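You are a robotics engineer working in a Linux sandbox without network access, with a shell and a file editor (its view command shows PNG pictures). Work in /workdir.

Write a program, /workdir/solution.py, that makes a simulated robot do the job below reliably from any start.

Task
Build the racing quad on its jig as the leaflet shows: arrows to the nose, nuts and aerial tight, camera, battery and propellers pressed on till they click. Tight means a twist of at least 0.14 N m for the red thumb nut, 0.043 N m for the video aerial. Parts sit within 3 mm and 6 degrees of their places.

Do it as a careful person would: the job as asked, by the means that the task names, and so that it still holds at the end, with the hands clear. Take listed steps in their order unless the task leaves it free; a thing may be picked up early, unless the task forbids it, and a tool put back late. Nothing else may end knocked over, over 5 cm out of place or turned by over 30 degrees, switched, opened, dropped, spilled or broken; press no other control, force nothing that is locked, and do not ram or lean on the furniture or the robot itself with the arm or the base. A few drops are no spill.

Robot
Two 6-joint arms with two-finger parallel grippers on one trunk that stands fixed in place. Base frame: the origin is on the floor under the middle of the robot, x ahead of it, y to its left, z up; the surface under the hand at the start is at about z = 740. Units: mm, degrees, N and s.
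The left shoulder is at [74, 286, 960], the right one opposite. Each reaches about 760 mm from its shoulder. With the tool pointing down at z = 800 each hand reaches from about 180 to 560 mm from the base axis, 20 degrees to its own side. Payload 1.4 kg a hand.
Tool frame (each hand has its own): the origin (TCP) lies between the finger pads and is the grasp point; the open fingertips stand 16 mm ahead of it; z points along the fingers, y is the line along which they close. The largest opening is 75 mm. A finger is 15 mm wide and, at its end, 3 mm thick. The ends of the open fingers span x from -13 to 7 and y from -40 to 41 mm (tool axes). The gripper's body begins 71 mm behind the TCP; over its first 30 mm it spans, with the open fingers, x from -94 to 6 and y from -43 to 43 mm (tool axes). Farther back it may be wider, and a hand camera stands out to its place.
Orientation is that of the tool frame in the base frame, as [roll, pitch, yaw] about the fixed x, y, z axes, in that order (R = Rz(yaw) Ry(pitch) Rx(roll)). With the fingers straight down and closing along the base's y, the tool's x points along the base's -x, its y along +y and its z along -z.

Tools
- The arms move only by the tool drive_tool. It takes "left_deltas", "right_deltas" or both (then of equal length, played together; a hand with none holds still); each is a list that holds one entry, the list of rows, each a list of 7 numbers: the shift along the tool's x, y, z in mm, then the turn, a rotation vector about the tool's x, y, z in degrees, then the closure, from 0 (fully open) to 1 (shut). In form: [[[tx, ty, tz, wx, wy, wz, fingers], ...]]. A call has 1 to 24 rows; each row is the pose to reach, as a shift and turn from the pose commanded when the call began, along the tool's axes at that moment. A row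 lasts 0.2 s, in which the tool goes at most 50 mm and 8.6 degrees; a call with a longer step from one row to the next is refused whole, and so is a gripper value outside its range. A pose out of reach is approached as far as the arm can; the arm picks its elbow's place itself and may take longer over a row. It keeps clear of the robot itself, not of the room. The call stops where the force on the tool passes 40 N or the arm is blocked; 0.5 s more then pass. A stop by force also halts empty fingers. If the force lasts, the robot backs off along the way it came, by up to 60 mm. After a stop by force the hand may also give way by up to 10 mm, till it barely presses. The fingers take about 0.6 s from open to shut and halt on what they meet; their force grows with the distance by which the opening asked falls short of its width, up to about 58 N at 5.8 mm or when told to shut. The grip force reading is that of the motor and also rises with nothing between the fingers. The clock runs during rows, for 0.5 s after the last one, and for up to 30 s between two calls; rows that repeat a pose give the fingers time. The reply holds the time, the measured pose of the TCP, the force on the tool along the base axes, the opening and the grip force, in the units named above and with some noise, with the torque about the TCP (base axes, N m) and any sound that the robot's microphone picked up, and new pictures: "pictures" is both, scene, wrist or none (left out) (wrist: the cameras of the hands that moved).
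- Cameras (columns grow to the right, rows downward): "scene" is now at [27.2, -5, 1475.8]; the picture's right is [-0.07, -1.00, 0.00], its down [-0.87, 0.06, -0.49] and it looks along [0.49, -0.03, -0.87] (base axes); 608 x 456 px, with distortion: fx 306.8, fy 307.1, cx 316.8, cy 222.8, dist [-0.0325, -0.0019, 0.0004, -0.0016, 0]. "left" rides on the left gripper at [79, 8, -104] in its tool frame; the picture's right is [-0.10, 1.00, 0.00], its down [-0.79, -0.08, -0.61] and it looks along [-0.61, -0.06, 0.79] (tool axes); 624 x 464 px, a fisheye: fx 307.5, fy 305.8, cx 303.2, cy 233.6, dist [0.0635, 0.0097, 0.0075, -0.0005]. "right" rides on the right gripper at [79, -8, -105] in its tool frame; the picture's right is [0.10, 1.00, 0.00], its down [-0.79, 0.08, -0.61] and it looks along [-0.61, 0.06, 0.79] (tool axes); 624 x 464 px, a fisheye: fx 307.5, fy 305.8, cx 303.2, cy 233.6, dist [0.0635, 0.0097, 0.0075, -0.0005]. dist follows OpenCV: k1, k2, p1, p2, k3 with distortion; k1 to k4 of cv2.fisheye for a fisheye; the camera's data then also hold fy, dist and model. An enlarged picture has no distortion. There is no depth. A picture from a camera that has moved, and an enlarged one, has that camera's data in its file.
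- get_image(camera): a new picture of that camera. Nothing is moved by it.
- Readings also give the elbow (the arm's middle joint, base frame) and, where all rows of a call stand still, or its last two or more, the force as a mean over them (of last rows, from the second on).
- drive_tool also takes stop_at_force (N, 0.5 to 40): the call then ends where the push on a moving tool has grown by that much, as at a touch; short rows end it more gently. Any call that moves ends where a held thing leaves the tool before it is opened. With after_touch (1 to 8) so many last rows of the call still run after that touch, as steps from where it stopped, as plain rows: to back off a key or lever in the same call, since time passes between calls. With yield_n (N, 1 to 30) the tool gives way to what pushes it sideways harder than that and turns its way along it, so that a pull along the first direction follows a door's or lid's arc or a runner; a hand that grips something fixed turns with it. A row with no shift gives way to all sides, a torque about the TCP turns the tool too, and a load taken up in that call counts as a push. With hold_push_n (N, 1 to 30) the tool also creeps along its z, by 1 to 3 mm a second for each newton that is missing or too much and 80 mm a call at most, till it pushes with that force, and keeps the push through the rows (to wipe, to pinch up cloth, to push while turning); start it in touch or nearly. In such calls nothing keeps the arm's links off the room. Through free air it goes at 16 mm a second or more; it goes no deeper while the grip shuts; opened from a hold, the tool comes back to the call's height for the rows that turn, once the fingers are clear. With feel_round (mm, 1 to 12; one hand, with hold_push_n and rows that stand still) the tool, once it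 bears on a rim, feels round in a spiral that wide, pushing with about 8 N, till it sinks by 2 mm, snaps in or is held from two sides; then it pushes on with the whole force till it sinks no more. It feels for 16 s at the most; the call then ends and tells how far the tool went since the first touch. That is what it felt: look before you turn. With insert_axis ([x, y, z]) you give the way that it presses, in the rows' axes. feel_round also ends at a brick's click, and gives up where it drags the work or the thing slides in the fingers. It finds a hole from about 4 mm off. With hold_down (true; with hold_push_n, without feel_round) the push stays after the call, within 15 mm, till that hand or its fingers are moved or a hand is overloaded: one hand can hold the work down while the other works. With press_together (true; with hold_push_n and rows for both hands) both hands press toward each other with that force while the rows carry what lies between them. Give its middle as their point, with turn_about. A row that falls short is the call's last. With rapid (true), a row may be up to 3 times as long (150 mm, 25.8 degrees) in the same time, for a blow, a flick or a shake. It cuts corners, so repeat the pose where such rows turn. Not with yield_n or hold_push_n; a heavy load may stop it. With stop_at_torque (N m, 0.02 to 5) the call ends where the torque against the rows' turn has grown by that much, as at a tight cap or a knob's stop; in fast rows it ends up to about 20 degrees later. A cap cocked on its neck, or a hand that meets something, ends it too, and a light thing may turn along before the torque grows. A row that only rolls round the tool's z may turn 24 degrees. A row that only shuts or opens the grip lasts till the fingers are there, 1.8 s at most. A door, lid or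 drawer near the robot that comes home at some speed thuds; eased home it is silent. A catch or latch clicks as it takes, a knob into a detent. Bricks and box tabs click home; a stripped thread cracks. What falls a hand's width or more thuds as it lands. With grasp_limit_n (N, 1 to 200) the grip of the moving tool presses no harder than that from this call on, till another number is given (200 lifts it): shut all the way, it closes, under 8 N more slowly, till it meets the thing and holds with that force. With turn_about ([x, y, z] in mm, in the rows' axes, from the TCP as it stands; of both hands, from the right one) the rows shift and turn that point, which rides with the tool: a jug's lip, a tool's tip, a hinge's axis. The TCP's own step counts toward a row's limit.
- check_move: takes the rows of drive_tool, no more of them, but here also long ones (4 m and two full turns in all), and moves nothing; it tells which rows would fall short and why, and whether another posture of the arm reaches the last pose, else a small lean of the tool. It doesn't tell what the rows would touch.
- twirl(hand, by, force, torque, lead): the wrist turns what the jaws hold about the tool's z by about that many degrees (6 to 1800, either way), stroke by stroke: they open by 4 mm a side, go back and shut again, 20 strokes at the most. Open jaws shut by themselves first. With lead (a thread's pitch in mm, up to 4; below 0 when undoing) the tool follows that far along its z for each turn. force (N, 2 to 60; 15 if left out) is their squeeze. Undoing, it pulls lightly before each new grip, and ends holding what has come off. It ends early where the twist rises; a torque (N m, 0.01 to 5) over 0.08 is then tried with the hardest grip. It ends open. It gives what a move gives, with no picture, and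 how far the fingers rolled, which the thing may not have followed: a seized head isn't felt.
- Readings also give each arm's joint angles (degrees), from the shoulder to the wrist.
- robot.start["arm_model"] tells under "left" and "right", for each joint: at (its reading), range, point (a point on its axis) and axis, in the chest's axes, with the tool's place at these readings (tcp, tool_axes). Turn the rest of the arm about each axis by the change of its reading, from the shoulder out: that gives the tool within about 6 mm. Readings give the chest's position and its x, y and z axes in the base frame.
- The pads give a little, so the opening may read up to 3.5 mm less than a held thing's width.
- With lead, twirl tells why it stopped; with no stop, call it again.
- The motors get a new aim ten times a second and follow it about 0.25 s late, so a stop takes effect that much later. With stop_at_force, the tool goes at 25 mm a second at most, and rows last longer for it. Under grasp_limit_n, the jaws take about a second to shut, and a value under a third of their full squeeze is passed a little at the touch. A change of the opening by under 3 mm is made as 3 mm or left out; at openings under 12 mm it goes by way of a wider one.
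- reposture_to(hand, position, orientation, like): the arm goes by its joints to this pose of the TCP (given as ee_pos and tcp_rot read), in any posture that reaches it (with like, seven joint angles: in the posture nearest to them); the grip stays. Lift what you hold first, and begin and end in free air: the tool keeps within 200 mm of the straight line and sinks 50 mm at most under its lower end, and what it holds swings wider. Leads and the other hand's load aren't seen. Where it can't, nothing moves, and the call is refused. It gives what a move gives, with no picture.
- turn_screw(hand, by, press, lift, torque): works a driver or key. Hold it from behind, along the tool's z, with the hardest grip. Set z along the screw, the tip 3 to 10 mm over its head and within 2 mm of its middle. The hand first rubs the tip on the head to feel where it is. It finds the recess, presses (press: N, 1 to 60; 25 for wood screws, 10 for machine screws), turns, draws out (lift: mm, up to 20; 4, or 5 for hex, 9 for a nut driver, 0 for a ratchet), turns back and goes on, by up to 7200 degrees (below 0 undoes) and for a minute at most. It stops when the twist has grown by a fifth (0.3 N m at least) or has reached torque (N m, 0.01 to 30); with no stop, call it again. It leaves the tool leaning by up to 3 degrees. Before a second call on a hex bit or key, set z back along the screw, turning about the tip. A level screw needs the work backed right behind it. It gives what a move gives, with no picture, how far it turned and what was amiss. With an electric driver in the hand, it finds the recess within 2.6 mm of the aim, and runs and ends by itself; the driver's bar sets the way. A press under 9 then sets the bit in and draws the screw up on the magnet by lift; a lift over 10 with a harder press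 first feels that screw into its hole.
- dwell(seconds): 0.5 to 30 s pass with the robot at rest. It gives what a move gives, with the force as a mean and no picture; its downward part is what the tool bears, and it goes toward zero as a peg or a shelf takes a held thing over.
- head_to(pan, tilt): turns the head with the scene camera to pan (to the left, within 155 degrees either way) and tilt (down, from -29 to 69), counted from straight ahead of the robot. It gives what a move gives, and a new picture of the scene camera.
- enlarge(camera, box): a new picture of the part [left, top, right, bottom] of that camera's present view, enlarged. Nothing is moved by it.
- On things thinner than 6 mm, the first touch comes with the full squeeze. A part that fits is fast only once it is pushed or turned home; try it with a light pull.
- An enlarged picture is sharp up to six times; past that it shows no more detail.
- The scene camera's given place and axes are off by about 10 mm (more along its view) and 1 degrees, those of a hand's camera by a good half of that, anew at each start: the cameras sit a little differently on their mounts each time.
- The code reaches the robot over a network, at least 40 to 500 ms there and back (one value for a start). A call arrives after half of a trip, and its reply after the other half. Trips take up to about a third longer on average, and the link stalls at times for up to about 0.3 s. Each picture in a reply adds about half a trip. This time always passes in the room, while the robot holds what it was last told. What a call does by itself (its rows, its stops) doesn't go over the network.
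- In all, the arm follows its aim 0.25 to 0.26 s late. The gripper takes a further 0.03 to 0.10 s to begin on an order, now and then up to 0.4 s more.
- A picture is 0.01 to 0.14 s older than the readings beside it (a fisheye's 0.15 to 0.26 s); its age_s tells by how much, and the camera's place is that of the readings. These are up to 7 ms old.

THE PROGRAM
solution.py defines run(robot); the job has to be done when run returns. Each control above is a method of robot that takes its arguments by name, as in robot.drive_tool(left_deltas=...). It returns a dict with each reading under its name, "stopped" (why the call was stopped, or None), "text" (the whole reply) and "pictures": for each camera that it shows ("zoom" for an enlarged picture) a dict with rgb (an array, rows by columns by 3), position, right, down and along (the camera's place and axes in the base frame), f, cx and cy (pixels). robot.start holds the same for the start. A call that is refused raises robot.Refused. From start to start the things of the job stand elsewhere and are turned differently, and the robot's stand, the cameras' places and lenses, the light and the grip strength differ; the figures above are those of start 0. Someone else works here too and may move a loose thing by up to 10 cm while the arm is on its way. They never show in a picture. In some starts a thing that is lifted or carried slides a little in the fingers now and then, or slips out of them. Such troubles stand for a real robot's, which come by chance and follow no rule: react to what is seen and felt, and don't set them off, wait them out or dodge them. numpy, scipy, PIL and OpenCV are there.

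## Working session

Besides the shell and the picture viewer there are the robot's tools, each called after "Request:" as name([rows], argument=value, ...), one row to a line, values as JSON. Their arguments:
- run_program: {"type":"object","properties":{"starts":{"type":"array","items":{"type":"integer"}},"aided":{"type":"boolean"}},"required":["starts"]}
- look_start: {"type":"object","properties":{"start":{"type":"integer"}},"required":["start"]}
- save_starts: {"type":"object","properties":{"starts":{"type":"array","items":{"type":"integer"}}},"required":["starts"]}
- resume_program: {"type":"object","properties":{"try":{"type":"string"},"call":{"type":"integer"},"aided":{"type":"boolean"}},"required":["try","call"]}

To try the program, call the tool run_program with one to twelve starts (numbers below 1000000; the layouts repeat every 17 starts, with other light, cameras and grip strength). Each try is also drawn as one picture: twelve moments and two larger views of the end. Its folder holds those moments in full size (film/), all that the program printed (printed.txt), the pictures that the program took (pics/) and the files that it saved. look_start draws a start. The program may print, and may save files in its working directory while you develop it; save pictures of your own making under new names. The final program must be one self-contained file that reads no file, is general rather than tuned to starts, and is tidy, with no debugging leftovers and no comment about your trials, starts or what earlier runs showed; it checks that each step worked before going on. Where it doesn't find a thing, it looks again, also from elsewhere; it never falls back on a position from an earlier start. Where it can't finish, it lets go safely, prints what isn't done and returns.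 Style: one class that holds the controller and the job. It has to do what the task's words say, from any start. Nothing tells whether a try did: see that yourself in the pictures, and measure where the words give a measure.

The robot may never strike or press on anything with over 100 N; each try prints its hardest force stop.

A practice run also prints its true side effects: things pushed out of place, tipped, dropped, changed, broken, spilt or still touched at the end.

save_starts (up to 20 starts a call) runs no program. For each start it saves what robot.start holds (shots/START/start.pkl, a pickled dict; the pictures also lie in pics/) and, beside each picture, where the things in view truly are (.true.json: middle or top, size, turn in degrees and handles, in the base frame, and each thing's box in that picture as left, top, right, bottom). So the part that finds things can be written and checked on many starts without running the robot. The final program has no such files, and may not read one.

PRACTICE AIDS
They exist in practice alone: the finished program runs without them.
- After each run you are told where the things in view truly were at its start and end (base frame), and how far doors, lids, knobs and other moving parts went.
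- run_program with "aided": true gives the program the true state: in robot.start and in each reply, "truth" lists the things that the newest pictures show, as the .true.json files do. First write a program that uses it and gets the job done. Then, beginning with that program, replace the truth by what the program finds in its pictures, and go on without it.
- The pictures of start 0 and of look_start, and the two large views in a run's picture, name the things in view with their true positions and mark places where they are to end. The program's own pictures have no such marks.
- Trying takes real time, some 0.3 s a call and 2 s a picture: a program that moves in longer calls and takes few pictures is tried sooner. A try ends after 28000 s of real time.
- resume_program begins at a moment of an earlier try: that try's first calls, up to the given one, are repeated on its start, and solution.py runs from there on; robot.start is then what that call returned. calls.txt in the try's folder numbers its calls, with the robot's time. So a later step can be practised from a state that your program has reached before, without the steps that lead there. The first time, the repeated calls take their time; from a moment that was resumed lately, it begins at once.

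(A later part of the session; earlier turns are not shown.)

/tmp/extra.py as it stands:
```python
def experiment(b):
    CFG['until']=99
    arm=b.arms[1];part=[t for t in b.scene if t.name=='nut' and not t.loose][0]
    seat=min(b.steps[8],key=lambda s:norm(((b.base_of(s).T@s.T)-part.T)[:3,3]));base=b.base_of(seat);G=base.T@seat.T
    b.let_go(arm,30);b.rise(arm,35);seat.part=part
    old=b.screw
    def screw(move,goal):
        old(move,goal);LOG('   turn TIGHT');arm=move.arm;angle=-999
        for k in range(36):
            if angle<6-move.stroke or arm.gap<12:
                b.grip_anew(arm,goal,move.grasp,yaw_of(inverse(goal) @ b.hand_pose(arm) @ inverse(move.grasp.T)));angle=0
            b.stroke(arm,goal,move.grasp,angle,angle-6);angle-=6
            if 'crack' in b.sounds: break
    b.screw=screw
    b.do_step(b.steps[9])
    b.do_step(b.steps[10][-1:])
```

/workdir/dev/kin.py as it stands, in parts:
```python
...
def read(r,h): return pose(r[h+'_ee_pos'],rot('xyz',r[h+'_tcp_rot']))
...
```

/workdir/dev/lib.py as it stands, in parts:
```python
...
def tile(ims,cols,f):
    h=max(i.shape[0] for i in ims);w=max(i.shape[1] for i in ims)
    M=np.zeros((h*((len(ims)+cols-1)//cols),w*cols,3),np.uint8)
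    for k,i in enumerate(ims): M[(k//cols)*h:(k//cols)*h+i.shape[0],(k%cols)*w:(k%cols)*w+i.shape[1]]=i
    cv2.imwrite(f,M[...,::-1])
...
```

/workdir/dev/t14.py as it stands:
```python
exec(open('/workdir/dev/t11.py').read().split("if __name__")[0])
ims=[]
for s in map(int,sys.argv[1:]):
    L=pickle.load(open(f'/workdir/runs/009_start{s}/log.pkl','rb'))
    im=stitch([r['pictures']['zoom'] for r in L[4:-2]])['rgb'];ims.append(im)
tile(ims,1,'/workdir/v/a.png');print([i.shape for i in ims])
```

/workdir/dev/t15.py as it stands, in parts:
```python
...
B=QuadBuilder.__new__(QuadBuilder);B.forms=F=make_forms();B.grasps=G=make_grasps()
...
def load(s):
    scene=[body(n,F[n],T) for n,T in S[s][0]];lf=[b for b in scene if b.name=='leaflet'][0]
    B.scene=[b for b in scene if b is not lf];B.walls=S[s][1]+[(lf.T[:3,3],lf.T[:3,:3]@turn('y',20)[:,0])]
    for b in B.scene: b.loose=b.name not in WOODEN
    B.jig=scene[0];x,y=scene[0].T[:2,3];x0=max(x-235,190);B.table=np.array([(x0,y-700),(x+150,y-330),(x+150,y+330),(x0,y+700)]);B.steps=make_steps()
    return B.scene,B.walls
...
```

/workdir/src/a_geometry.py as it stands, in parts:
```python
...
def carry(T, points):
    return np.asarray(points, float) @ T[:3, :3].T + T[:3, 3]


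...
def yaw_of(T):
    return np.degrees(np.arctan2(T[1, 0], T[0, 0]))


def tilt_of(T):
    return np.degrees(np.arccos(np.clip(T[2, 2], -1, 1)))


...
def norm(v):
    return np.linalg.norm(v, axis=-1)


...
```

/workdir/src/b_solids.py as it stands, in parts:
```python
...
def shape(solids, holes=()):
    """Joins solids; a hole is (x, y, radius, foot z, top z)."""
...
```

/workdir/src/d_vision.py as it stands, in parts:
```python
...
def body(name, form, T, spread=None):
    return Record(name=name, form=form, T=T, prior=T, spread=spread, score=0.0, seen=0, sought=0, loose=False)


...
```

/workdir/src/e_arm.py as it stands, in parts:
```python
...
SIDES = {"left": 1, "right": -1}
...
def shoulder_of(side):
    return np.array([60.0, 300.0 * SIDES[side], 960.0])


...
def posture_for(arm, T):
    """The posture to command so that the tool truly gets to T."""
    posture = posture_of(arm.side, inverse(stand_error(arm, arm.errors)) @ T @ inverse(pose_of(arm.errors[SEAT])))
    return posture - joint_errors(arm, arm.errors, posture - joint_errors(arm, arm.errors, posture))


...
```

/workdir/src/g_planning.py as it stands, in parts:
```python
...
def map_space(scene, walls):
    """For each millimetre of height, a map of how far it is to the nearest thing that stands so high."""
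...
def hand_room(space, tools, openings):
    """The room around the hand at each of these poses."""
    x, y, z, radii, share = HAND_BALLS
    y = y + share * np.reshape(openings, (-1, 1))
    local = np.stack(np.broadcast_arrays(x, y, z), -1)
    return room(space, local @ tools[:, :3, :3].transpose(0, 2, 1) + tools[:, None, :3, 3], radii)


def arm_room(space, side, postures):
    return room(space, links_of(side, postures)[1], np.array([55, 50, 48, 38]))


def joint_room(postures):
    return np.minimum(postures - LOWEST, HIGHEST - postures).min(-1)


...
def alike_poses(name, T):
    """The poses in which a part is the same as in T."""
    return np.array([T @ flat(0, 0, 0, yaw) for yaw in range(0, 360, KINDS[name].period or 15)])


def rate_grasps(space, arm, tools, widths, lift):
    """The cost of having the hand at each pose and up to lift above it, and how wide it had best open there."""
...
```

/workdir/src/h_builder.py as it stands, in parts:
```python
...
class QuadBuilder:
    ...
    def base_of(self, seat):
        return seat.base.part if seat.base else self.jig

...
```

View /workdir/v/a.png

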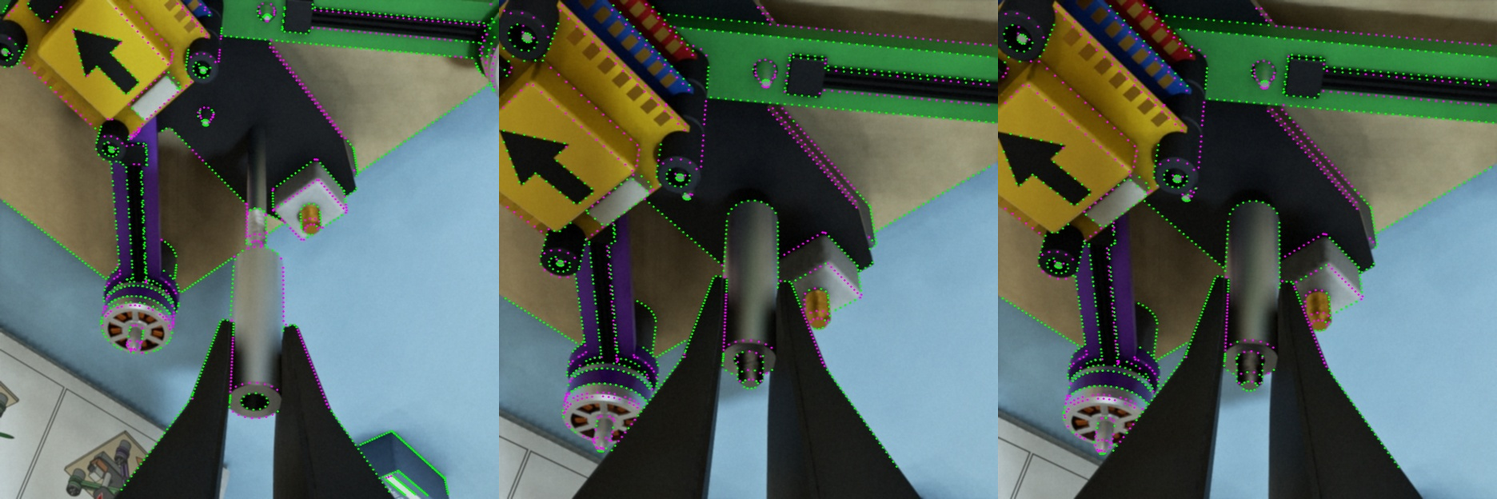

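```bash
cd /workdir; cat dev/lib.py | head -20; ls runs | grep 009; (python dev/t15.py 0 1 2 3 4 5 6 7 > /tmp/a.txt &  python dev/t15.py 9 10 11 12 13 14 15 16 > /tmp/b.txt 2>&1; wait); cat /tmp/a.txt /tmp/b.txt | cut -c1-250
```

```text
import sys,os,pickle,json,time,glob
os.environ['OMP_NUM_THREADS']='1';os.environ['OPENBLAS_NUM_THREADS']='1'
PAR=json.load(open('/workdir/dev/par.json')) if os.path.exists('/workdir/dev/par.json') else {}
DEF={}
def v(n,d):
    DEF[n]=d
    return PAR.get(n,d)
for _f in sorted(glob.glob('/workdir/src/*.py')): exec(compile(open(_f).read(),_f,'exec'))
np.set_printoptions(precision=2,suppress=True,linewidth=200)
def overlay(view,sets,scale=1,crop=None):
    im=cv2.resize(np.clip(view.rgb,0,255).astype(np.uint8),None,fx=scale,fy=scale,interpolation=cv2.INTER_CUBIC)
    for s in sets:
        if s.view is not view: continue
        uv=(pixels(view,carry(s.thing.T,s.points))+.5)*scale-.5
        ok=(s.match>.25)&(np.abs(misses(s)[0])<1.5) if hasattr(s,'found') else np.ones(len(uv),bool)
        for p,o in zip(uv,ok): cv2.circle(im,(int(p[0]*16),int(p[1]*16)),14,(0,255,0) if o else (255,0,255),-1,cv2.LINE_AA,4)
    return im
def tile(ims,cols,f):
    h=max(i.shape[0] for i in ims);w=max(i.shape[1] for i in ims)
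    M=np.zeros((h*((len(ims)+cols-1)//cols),w*cols,3),np.uint8)
009_start0
009_start1
009_start10
009_start11
009_start12
009_start13
009_start14
009_start15
009_start2
009_start3
009_start4
009_start5
009_start6
009_start7
009_start8
009_start9
0 13s puar:l22/19 puar:l22/19 grar:l22/14 ca:l-0/34> ca:l-39/19> nu:r12/5s90 ae:r40/11s90 grpr:l40/15 ba:l-12/18>
1 20s puar:l32/21 **rebo blbo:r12/16> ca:l30/43> ca:l-39/24> sl:r40/16 nu:l22/8s105 ae:r32/22> ba:l22/24> grpr:l-22/27>
2 8s **ca nu:l22/6s90 nu:r32/9s75 ae:r32/17>
3 12s yebo:r-0/14> ca:l-15/35> ca:l-39/20> nu:r12/4s105
4 9s blbo:r22/15> ca:l-22/18> sl:r40/16 nu:l22/6s105 nu:r32/11s105 ae:r32/19> ba:l-12/15>
5 9s bopl:r1/15> **ca nu:r12/5s90 nu:r47/14s75 ae:r47/13s90 grpr:l47/19
6 7s nu:l22/7s75 nu:r32/9s75 ae:l47/17s150
7 12s ca:l-0/37> ca:l47/22> nu:r40/7s90 **grpr
9 7s **puar **yebo nu:r22/3s105 nu:r32/9s75 **grpr
10 26s puar:l32/21 grar:l0/21> blbo:r0/16> yebo:r40/20> ca:l15/39> ca:r-39/23> sl:r40/17 nu:r32/14s75 nu:r-0/20> ae:r32/23> grpr:l40/15 ba:l22/21>
11 11s ca:l30/42> ca:l47/26> nu:r47/15s75 nu:l32/17s75 ae:l47/15s150
12 8s ca:l-22/15> nu:r47/12s75 ae:r40/8s105
13 15s **bopl puar:l-12/19 puar:l22/19 grar:l0/24> **rebo ca:l15/35> ca:r-39/20> nu:r22/7s90 **nu ae:r40/14s90 pupr:l40/21 grpr:l47/18
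14 14s puar:l-0/15> ca:l47/19> nu:r12/4s90 **nu grpr:l-12/15> pupr:l0/17> ba:l22/16>
15 13s blbo:r0/14> ca:l15/39> ca:l47/23> nu:r47/15s90 nu:r47/22> nu:l12/4s105 ae:r32/19> **grpr
Traceback (most recent call last):
  File "/workdir/dev/t15.py", line 30, in <module>
    for s in map(int,sys.argv[1:]): sim(s)
                                    ~~~^^^
  File "/workdir/dev/t15.py", line 13, in sim
    load(s);out=[];t0=time.time()
    ~~~~^^^
  File "/workdir/dev/t15.py", line 6, in load
    scene=[body(n,F[n],T) for n,T in S[s][0]];lf=[b for b in scene if b.name=='leaflet'][0]
                                     ~^^^
KeyError: 16
```

```bash
cd /workdir; python dev/t14.py 2 9 13; python - <<'E'
import cv2
im=cv2.imread('/workdir/v/a.png');print(im.shape)
cv2.imwrite('/workdir/v/a.png',cv2.resize(im,None,fx=1500/im.shape[1],fy=1500/im.shape[1],interpolation=cv2.INTER_AREA))
E
cat dev/t11.py | head -40
```

```text
[(662, 2225, 3), (720, 2442, 3), (624, 2233, 3)]
(2160, 2442, 3)
exec(open('/workdir/dev/ba.py').read())
F=make_forms()
def survey(s,verbose=True):
    L=pickle.load(open(f'/workdir/runs/009_start{s}/log.pkl','rb'))
    t0=time.time()
    W=make_view(L[3]['pictures']['zoom']);tt=table_tone(W);O=outline_of(table_patch(W,tt))
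    V=make_view(stitch([r['pictures']['zoom'] for r in L[4:-2]]),spread=spread_of(7,12,1,1));label_colours(V,tt);sp=V.spread;V.spread=None
    top=on_plane(W,O,740)
    V.on_table=(cv2.erode(inside(V,top),np.ones((9,9)))>0)|~np.isin(V.labels,nearest_colour(tone([WHITE,GREY,BLACK,WOOD])))
    scene=[]
    take_stock(V,F,scene,WOODEN)
    V.spread=sp;fit([V],scene,scene,8);V.spread=None;W.T=V.T
    top=on_plane(W,O,740)
    lf=find_leaflet(V,table_patch(V,tt),F['leaflet']);scene.append(lf);V.labels[cv2.dilate(inside(V,carry(lf.T,lf.form.corners)),np.ones((3,25)))>0]=TAKEN
    V.l0=V.labels.copy();take_stock(V,F,scene,KINDS)
    V.spread=sp;things=[b for b in scene if b.name!='leaflet'];sets=fit([V],things,scene,5);W.T=V.T
    walls=[(m,n) for m,n in long_edges(on_plane(W,O,740)) if n[0]>.3]
    if verbose:
        J=scene[0].T[:3,3]
        truth=json.load(open(f'/workdir/shots/{s}/pics/000_scene.true.json'))['things']
        print(s,'t %.1f'%(time.time()-t0),'cam',step_of(inverse(V.prior)@V.T),[((m-J)@n*1.414).round() for m,n in walls],(lf.T[:3,3]-J).round(),round(lf.score,2),
          'missing',[n for n in KINDS if sum(b.name==n for b in scene)<KINDS[n].count])
        print('    ',[(b.name,round(b.score,2),round(b.merit,2)) for b in things if b.score<.6 or b.merit<1.05],[(b.name,round(tilt_of(b.T),1)) for b in things if tilt_of(b.T)>1.5])
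    V.tt=tt;return V,scene,walls,sets
if __name__=='__main__':
  ims=[];out={}
  for s in map(int,sys.argv[1:]):
    V,scene,walls,sets=survey(s);ims+=[overlay(V,sets),np.vstack([PALETTE,[255,0,255]]).astype('u1')[V.labels]];out[s]=([(b.name,b.T) for b in scene],walls)
  if len(ims)<5:tile(ims,1,'/workdir/v/a.png')
  else: pickle.dump(out,open('/workdir/dev/scenes.pkl','wb'))
```

View /workdir/v/a.png

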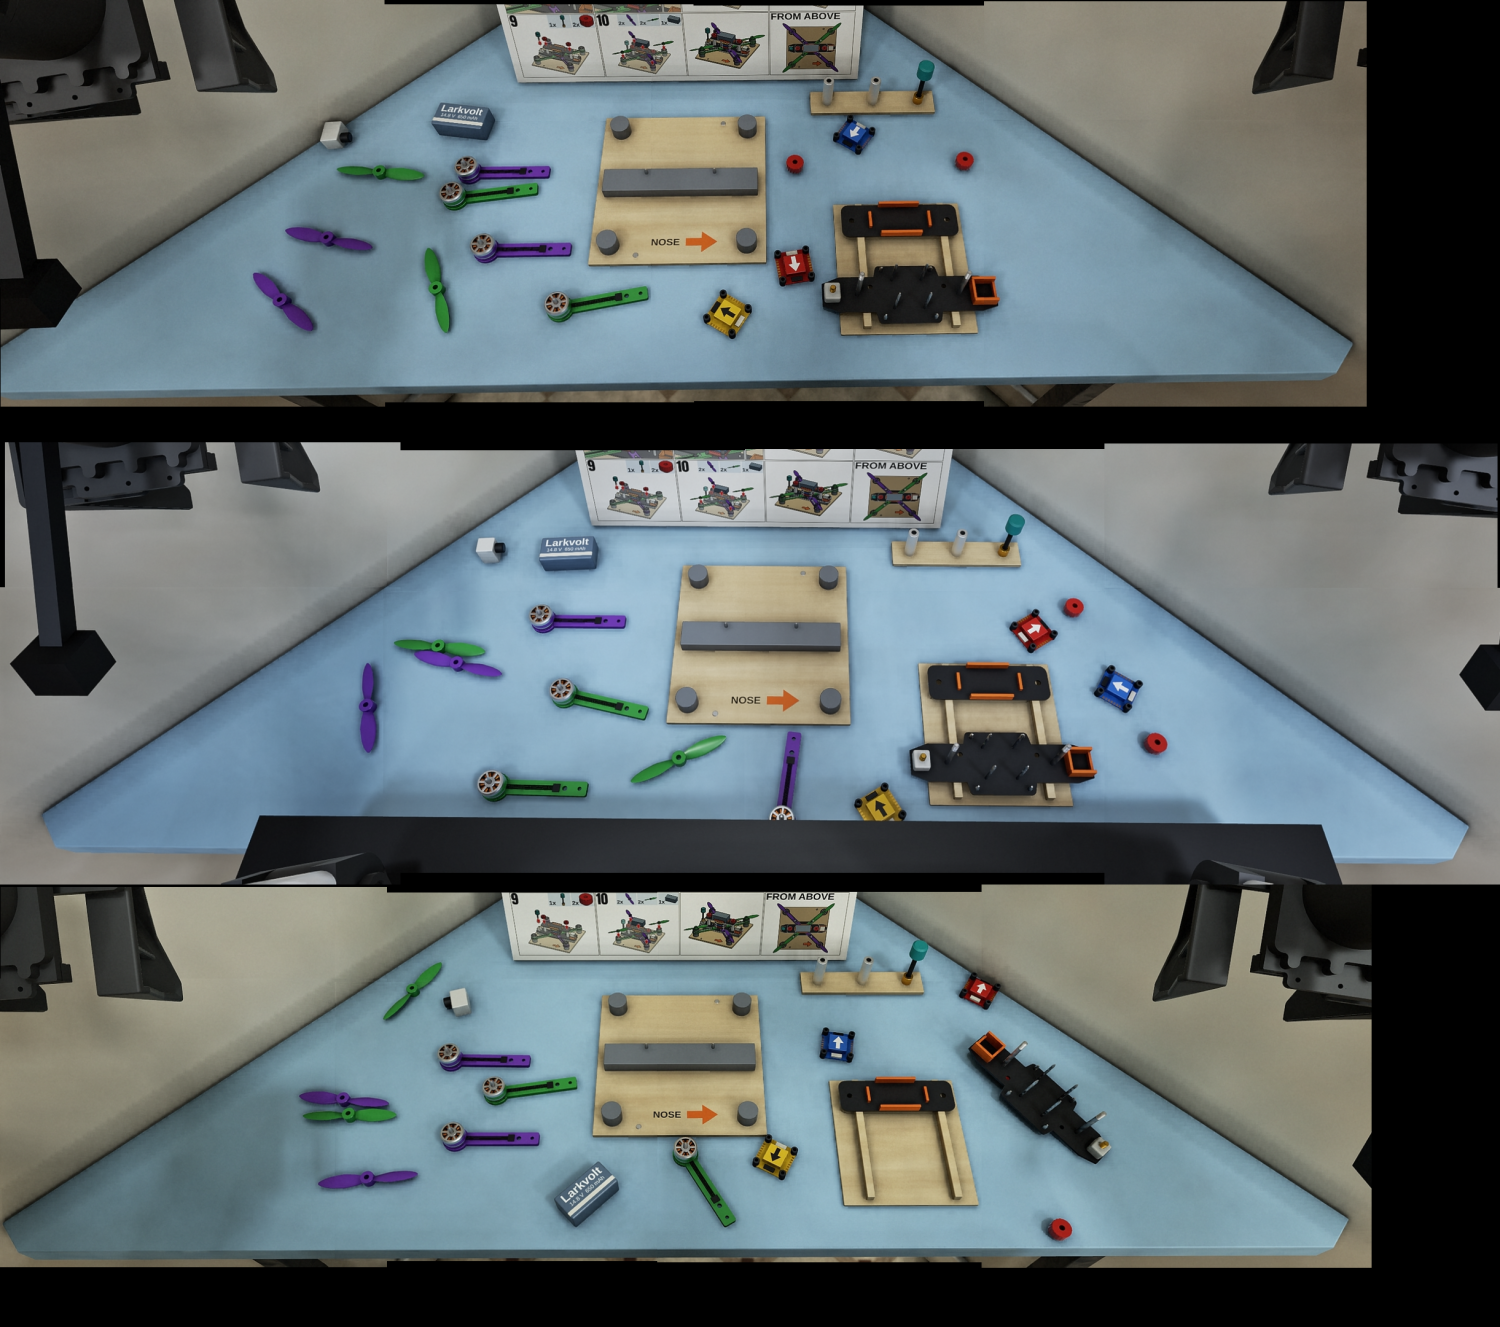

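```bash
cd /workdir; cat > dev/t22.py <<'E'
exec(open('/workdir/dev/t15.py').read().split("if __name__")[0])
def why(part):
    space=map_space(B.scene,B.walls);alone=map_space([part],B.walls);P=carry(part.T,part.form.middle)
    print('  ',part.name,P.round(),'tilt %.0f yaw %.0f'%(tilt_of(part.T),yaw_of(part.T)),'walls',[round((m-P)@n) for m,n in B.walls],'r',[round(norm((P-shoulder_of(h))[:2])) for h in SIDES])
    g=G[part.name];tools=(alike_poses(part.name,part.T)[:,None]@np.array([x.T for x in g])).reshape(-1,4,4);w=np.tile([x.width for x in g],len(tools)//len(g))
    for arm in arms:
        q=posture_for(arm,tools);ok=(joint_room(q)>2)&(tools[:,2,2]<-.5)&(np.abs(tools[:,2,1])<.35);a=arm_room(space,arm.side,q)
        if not ok.any(): print('      ',arm.side,'unreachable');continue
        h=hand_room(space,tools,w+6.5);h0=hand_room(alone,tools,w+6.5)
        print('      ',arm.side,'reach',ok.sum(),'arm ok',(ok&(a>0)).sum(),'best hand room %.1f alone %.1f'%(h[ok&(a>0)].max(initial=-99),h0[ok&(a>0)].max(initial=-99)),'feasible',np.isfinite(rate_grasps(space,arm,tools,w,65)[0]).sum())
for a in sys.argv[1:]:
    s,n=a.split(':');n=n.replace('_',' ');load(int(s))
    for step in B.steps:
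        if any(x.name==n for x in step): break
        for seat in step:
            p=[b for b in B.scene if b.loose and b.name==seat.name] or [body(seat.name,F[seat.name],None)]
            p[0].T=B.base_of(seat).T@seat.T;p[0].loose=False;seat.part=p[0]
    print(s,n)
    for p in B.scene:
        if p.name==n: why(p)
E
python dev/t22.py 1:red_board 2:camera 5:camera 12:camera 7:green_propeller 9:purple_arm 9:yellow_board 9:green_propeller 13:bottom_plate 13:red_board 14:nut 15:green_propeller
```

```text
1 red board
   red board [ 587. -363.  746.] tilt 0 yaw 139 walls [590, 198, 24, 79] r [847, 530]
       left unreachable
       right reach 25 arm ok 11 best hand room -10.9 alone 0.9 feasible 0
2 camera
   camera [515. 514. 750.] tilt 90 yaw -84 walls [18, 186, 595, 81] r [503, 932]
       left reach 24 arm ok 12 best hand room -8.6 alone -7.4 feasible 0
       right unreachable
5 camera
   camera [521. 397. 750.] tilt 90 yaw 54 walls [64, 154, 512, 56] r [471, 835]
       left reach 15 arm ok 6 best hand room 2.0 alone 2.0 feasible 4
       right unreachable
12 camera
   camera [507. 368. 753.] tilt 0 yaw -85 walls [63, 137, 496, 46] r [452, 804]
       left reach 49 arm ok 17 best hand room 2.7 alone 2.7 feasible 11
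       right unreachable
7 green propeller
   green propeller [311. 346. 745.] tilt 0 yaw 76 walls [176, 364, 683, 243] r [255, 693]
       left reach 128 arm ok 106 best hand room 2.7 alone 2.7 feasible 80
       right unreachable
   green propeller [505. 380. 745.] tilt 0 yaw 148 walls [19, 175, 568, 60] r [452, 812]
       left reach 86 arm ok 2 best hand room -24.9 alone -24.9 feasible 0
       right unreachable
9 purple arm
   purple arm [408. 245. 755.] tilt 0 yaw 90 walls [197, 227, 485, 130] r [352, 647]
       left reach 208 arm ok 193 best hand room 3.4 alone 2.7 feasible 160
       right reach 8 arm ok 8 best hand room 2.7 alone 2.7 feasible 0
   purple arm [229.  10. 755.] tilt 0 yaw 173 walls [489, 409, 445, 296] r [336, 353]
       left reach 181 arm ok 122 best hand room 2.7 alone 2.7 feasible 1
       right reach 199 arm ok 126 best hand room 2.7 alone 2.7 feasible 1
9 yellow board
   yellow board [204. -80. 746.] tilt 0 yaw 31 walls [571, 436, 399, 316] r [406, 263]
       left reach 42 arm ok 30 best hand room -18.2 alone 1.6 feasible 0
       right reach 45 arm ok 31 best hand room -1.3 alone 2.0 feasible 0
9 green propeller
   green propeller [375. 391. 745.] tilt 0 yaw 84 walls [117, 257, 612, 158] r [328, 759]
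       left reach 150 arm ok 98 best hand room -0.6 alone 2.7 feasible 0
       right unreachable
   green propeller [253. 119. 745.] tilt 0 yaw 116 walls [395, 383, 505, 271] r [264, 462]
       left reach 74 arm ok 62 best hand room 2.7 alone 2.7 feasible 20
       right reach 98 arm ok 88 best hand room 2.7 alone 2.7 feasible 18
13 bottom plate
   bottom plate [ 438. -392.  778.] tilt 7 yaw 40 walls [683, 310, 110, 206] r [789, 389]
       left unreachable
       right reach 64 arm ok 51 best hand room 2.7 alone 2.7 feasible 31
13 red board
   red board [ 593. -359.  746.] tilt 0 yaw -34 walls [551, 155, 24, 50] r [848, 536]
       left unreachable
       right reach 27 arm ok 10 best hand room -10.9 alone -5.2 feasible 0
14 nut
   nut [ 526. -495.  747.] tilt 0 yaw 7 walls [586, 169, 27, 82] r [922, 506]
       left unreachable
       right reach 192 arm ok 44 best hand room -0.2 alone 2.1 feasible 0
   nut [ 501. -266.  747.] tilt 0 yaw 4 walls [440, 200, 208, 105] r [718, 443]
       left unreachable
       right reach 244 arm ok 242 best hand room 2.7 alone 2.7 feasible 150
15 green propeller
   green propeller [413. 518. 745.] tilt 0 yaw 87 walls [134, 313, 678, 209] r [415, 891]
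       left reach 116 arm ok 100 best hand room 2.7 alone 2.7 feasible 70
       right unreachable
   green propeller [587. 475. 745.] tilt 0 yaw 137 walls [42, 137, 527, 46] r [555, 937]
       left reach 32 arm ok 4 best hand room -8.0 alone -5.0 feasible 0
       right unreachable
```

```bash
cd /workdir; cat dev/ed.py; cp -r src old/src_0845; grep -n "walls" src/*.py dev/t15.py dev/hook.py | grep -v "map_space(" | cut -c1-170; python - <<'E'
import pickle,numpy as np
np.set_printoptions(precision=1,suppress=True,linewidth=200)
S=pickle.load(open('/workdir/dev/scenes.pkl','rb'))
for s in (2,9,13): print(s,[(m.round(),n.round(2)) for m,n in S[s][1]],[T[:3,3].round() for n,T in S[s][0] if n in('leaflet','jig')])
E
head -30 runs/019_start0/../019_start0/printed.txt | cut -c1-200; ls runs/019_start0 | grep -v "look\|ov\|state"
```

```text
def sub(f,*pairs):
    p='/workdir/'+(f if '/' in f else [x for x in __import__('glob').glob('src/'+f+'*.py',root_dir='/workdir')][0]);s=open(p).read()
    for a,b in zip(pairs[::2],pairs[1::2]):
        if a not in s: print('NOT FOUND in',f,':',a[:70])
        s=s.replace(a,b)
    open(p,'w').write(s)
def between(f,a,b,new):
    p='/workdir/'+(f if '/' in f else [x for x in __import__('glob').glob('src/'+f+'*.py',root_dir='/workdir')][0]);s=open(p).read()
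    i=s.index(a);j=s.index(b,i+1) if b else len(s);open(p,'w').write(s[:i]+new+s[j:])
src/g_planning.py:25:    return Record(origin=origin, gaps=gaps, walls=walls)
src/g_planning.py:29:    """The least level gap between a set of balls and the things, the walls and the robot's pedestal."""
src/g_planning.py:33:    for middle, normal in space.walls:
src/h_builder.py:20:        self.scene, self.walls, self.table, self.jig, self.leaflet = [], [], None, None, None
src/h_builder.py:160:        """Finds the jig, the stands and the walls; from then on, all places count from the jig."""
src/h_builder.py:173:        self.walls = [(middle, normal) for middle, normal in long_edges(self.table) if 0.3 < normal[0] < 0.9]
src/h_builder.py:174:        self.walls.append((self.leaflet.T[:3, 3], self.leaflet.T[:3, :3] @ turn("y", LEAFLET_LEAN)[:, 0]))
dev/t15.py:7:    B.scene=[b for b in scene if b is not lf];B.walls=S[s][1]+[(lf.T[:3,3],lf.T[:3,:3]@turn('y',20)[:,0])]
dev/t15.py:10:    return B.scene,B.walls
2 [(array([479., 573., 740.]), array([ 0.7,  0.7, -0. ])), (array([667.,  81., 740.]), array([ 1. , -0.1, -0. ])), (array([ 461., -397.,  740.]), array([ 0.7, -0.7, -0. ]))] [array([452., 108., 740.]), array([607., 120., 740.])]
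9 [(array([416., 514., 740.]), array([ 0.7,  0.7, -0. ])), (array([638.,  46., 740.]), array([ 1.,  0., -0.])), (array([ 419., -429.,  740.]), array([ 0.7, -0.7, -0. ]))] [array([385.,  40., 740.]), array([539.,  48., 740.])]
13 [(array([558., 444., 740.]), array([ 0.7,  0.7, -0. ])), (array([747.,  11., 740.]), array([ 1.,  0., -0.])), (array([ 528., -458.,  740.]), array([ 0.7, -0.7, -0. ]))] [array([490.,   9., 740.]), array([643.,  16., 740.])]
calls.txt
film
film.png
log.txt
pics
printed.txt
solution.py
start.pkl
```

```bash
cd /workdir; for r in 019_start0 019_start4 019_start7 019_start12 020_start0; do echo $r; grep "^ pick\|is_on" runs/$r/log.txt | sed 's/  */ /g; s/\[ /[/g; s/ \]/]/g' | awk '/^ pick/{if(l)print l; l=$2" "$3" "; for(i=1;i<=NF;i++) if($i=="pitch") l=l"p"$(i+2)} /is_on/{l=l" | "$3" "$4" "$5" "$6" "$7" "$8}END{print l}' | grep "|" | cut -c1-260; done
```

```text
019_start0
bottom plate p22 | [-0.4 0. 0.5 -0.2 -0.3 0.1]
green arm p12 | [-0.1 -0.3 0.8 0.2 0.4 0.1]
purple arm p-12 | [1. 0. 2.3 -0. 0.1 0.6]
purple arm p22 | [0.5 -0.3 2.1 -0.1 -0.2 -0.2]
green arm p22 | [0.6 -0.2 2.8 -0. 0.5 0.] | [1.7 3.1 40.5 0.7 -1.4 0.3] | [-0.6 -0.7 3.8 0.1 0.5 0.1] | [-0.8 0.1 4.2 0.3 0. 0.1] | [0.1 -0.2 2.5 0.2 0.2 -0.1]
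red board p22 | [-0.4 -0.3 -0.1 0.8 0. -0.1]
blue board p22 | [-0.4 0.1 0.8 0.2 0.2 0.4]
yellow board p22 | [-0.6 0.2 -0.6 -0.2 -0.3 -0.2]
camera right p12 | [-2.1 0.2 1.3 0.6 4.8 0.1] | [1.6 2. 13. 0.7 -0.4 0.9] | [0.3 0.1 5.5 1. 0.3 -0.]
camera right p12 | [-1.9 -1.5 12.8 -0.3 0.8 0.] | [-1.3 0.3 1.7 0.2 2.7 -0.6]
sleeve right p22 | [0.2 -0. 1.3 -0.1 0.2 0.5]
sleeve right p32 | [0.5 0.7 0.1 0.4 -0.2 0.7]
top plate p32 | [0.8 0.2 0.3 -0.2 -0.2 0.4]
nut right p12 | [0.2 -0.4 4.7 0.3 0.2 -0.4]
019_start4
bottom plate p22 | [0.4 0.4 -0.1 -0.2 0.1 -0.1]
purple arm p0 | [0.1 0.3 0.6 0. -0.1 -0.3]
green arm p12 | [0.1 0.2 0.8 0.1 0.4 -0.4]
purple arm p22 | [-0.3 -0.6 1.1 -0.1 0.2 0.2]
green arm p22 | [1. 0.1 0.5 -0.4 0.1 -0.3]
red board p12 | [0.4 0.2 -0.3 -0. -0.4 -0.]
blue board p12 | [0.4 0.7 -0.1 0. -0. -0.2]
yellow board p32 | [-5.2 2. 9.1 0.9 1. 0.2] | [0.3 -0.6 -0. 0.3 0.3 0.4]
camera left p22 | [3.9 0.6 5.4 -0.1 -0.8 -0.9] | [1.9 0.8 4. 0.4 -0.7 0.1] | [-4.5 1.1 13. 0.2 2.3 0.5] | [-0.6 -1.9 13.2 -0. 0. 0.] | [1.5 0.7 1.4 0.3 -3.1 -0.5]
sleeve right p32 | [-0.4 -0.2 0. -0.2 0.3 0.5]
sleeve right p40 | [0. 0.4 54.2 -0.4 -0.1 0.] | [-0.3 -0.4 53.6 -0.5 -0.6 0.5] | [-1.1 0.6 55.2 -0.5 0.5 -0.2] | [7.7 2.3 3.3 -0.1 -2.9 0.] | [-0.3 -0.4 51.3 -0.4 -0.7 0.3] | [-0.3 0.7 53.7 -0.3 -0.8 0.] | [-0.5 -0. 0.7 -0.3 -0.4 -0.2]
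top plate p40 | [1.6 0. 11.7 -0.5 -0. 0.1] | [0.7 0. 0.1 -0.3 0. 0.1]
nut left p22 | [1.2 -2.4 9.2 -0. -0.9 -0.2] | [-0.8 2.2 9.4 0.1 -0.3 -0.6] | [1.3 0. 4.2 0.1 -0.4 -0.6]
019_start7
bottom plate p12 | [-0.3 0.5 0.2 -0.1 0.2 0.3]
purple arm p0 | [0.5 0.3 -0.1 0.3 -0.4 0.]
purple arm p12 | [-0.6 0.2 0.5 -0.3 0.3 -0.4]
green arm p12 | [-0.6 -0.4 1.2 0. 0.4 -0.2]
green arm p12 | [-0.4 2.6 40. 0.5 2.5 0.1] | [-0.1 0.9 0.6 0. 0.2 0.3]
red board p22 | [0.2 0.3 0.5 1.4 -0.6 0.3]
blue board p12 | [0.1 0.8 0. -0.4 -0. 0.1]
yellow board p12 | [-0.5 0.7 0.3 -0.1 0.1 0.4]
camera right p12 | [0.1 1.9 12.4 0.4 0.4 -0.1] | [1.2 1. 5.8 0.1 0.4 0.]
camera right p0 | [2.3 2.7 14.1 -0.3 0.5 0.3] | [-0.4 -0.6 13.3 -0.2 0.2 0.2] | [-0.2 0.2 2.7 0.2 2.7 0.1]
sleeve right p0 | [-0.1 -0.8 0.8 0.6 -0.1 0.]
sleeve right p12 | [-0.5 0.6 6.2 1. 0.5 0.7] | [0.4 -2.1 54.1 0.8 0.6 0.2] | [-0.4 1. 5.6 0.8 0.4 0.4] | [-0.6 0.6 7.6 0.7 0.9 0.3] | [-1. -2.8 54.3 0.5 0.9 0.] | [-0.6 0.8 7.2 0.5 0.8 0.1] | [3.2 0.4 54.3 0.5 0.4 0.1] | [-0.2 0.6 7. 0.8 0.2 0.3] | [-0.4 0.8 6
019_start12
bottom plate p12 | [-0.6 -0. -0.1 0.1 0. 0.2]
purple arm p0 | [0.2 -0.8 0.4 0.1 -0.3 0.4]
purple arm p0 | [-0.5 -0. 0.6 0.2 0.1 -0.4]
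green arm p12 | [0.6 -0.5 0.1 -0.2 0.1 -0.2]
green arm p12 | [0.1 -0.3 0.2 0.1 0.1 -0.3]
red board p22 | [-0.5 0.5 -0.6 0.7 -0. 0.2]
blue board p22 | [-0.5 -0.1 -0.9 0.2 0.4 0.4]
yellow board p22 | [-0.5 0.3 -1.1 0.2 0.4 0.3]
020_start0
```

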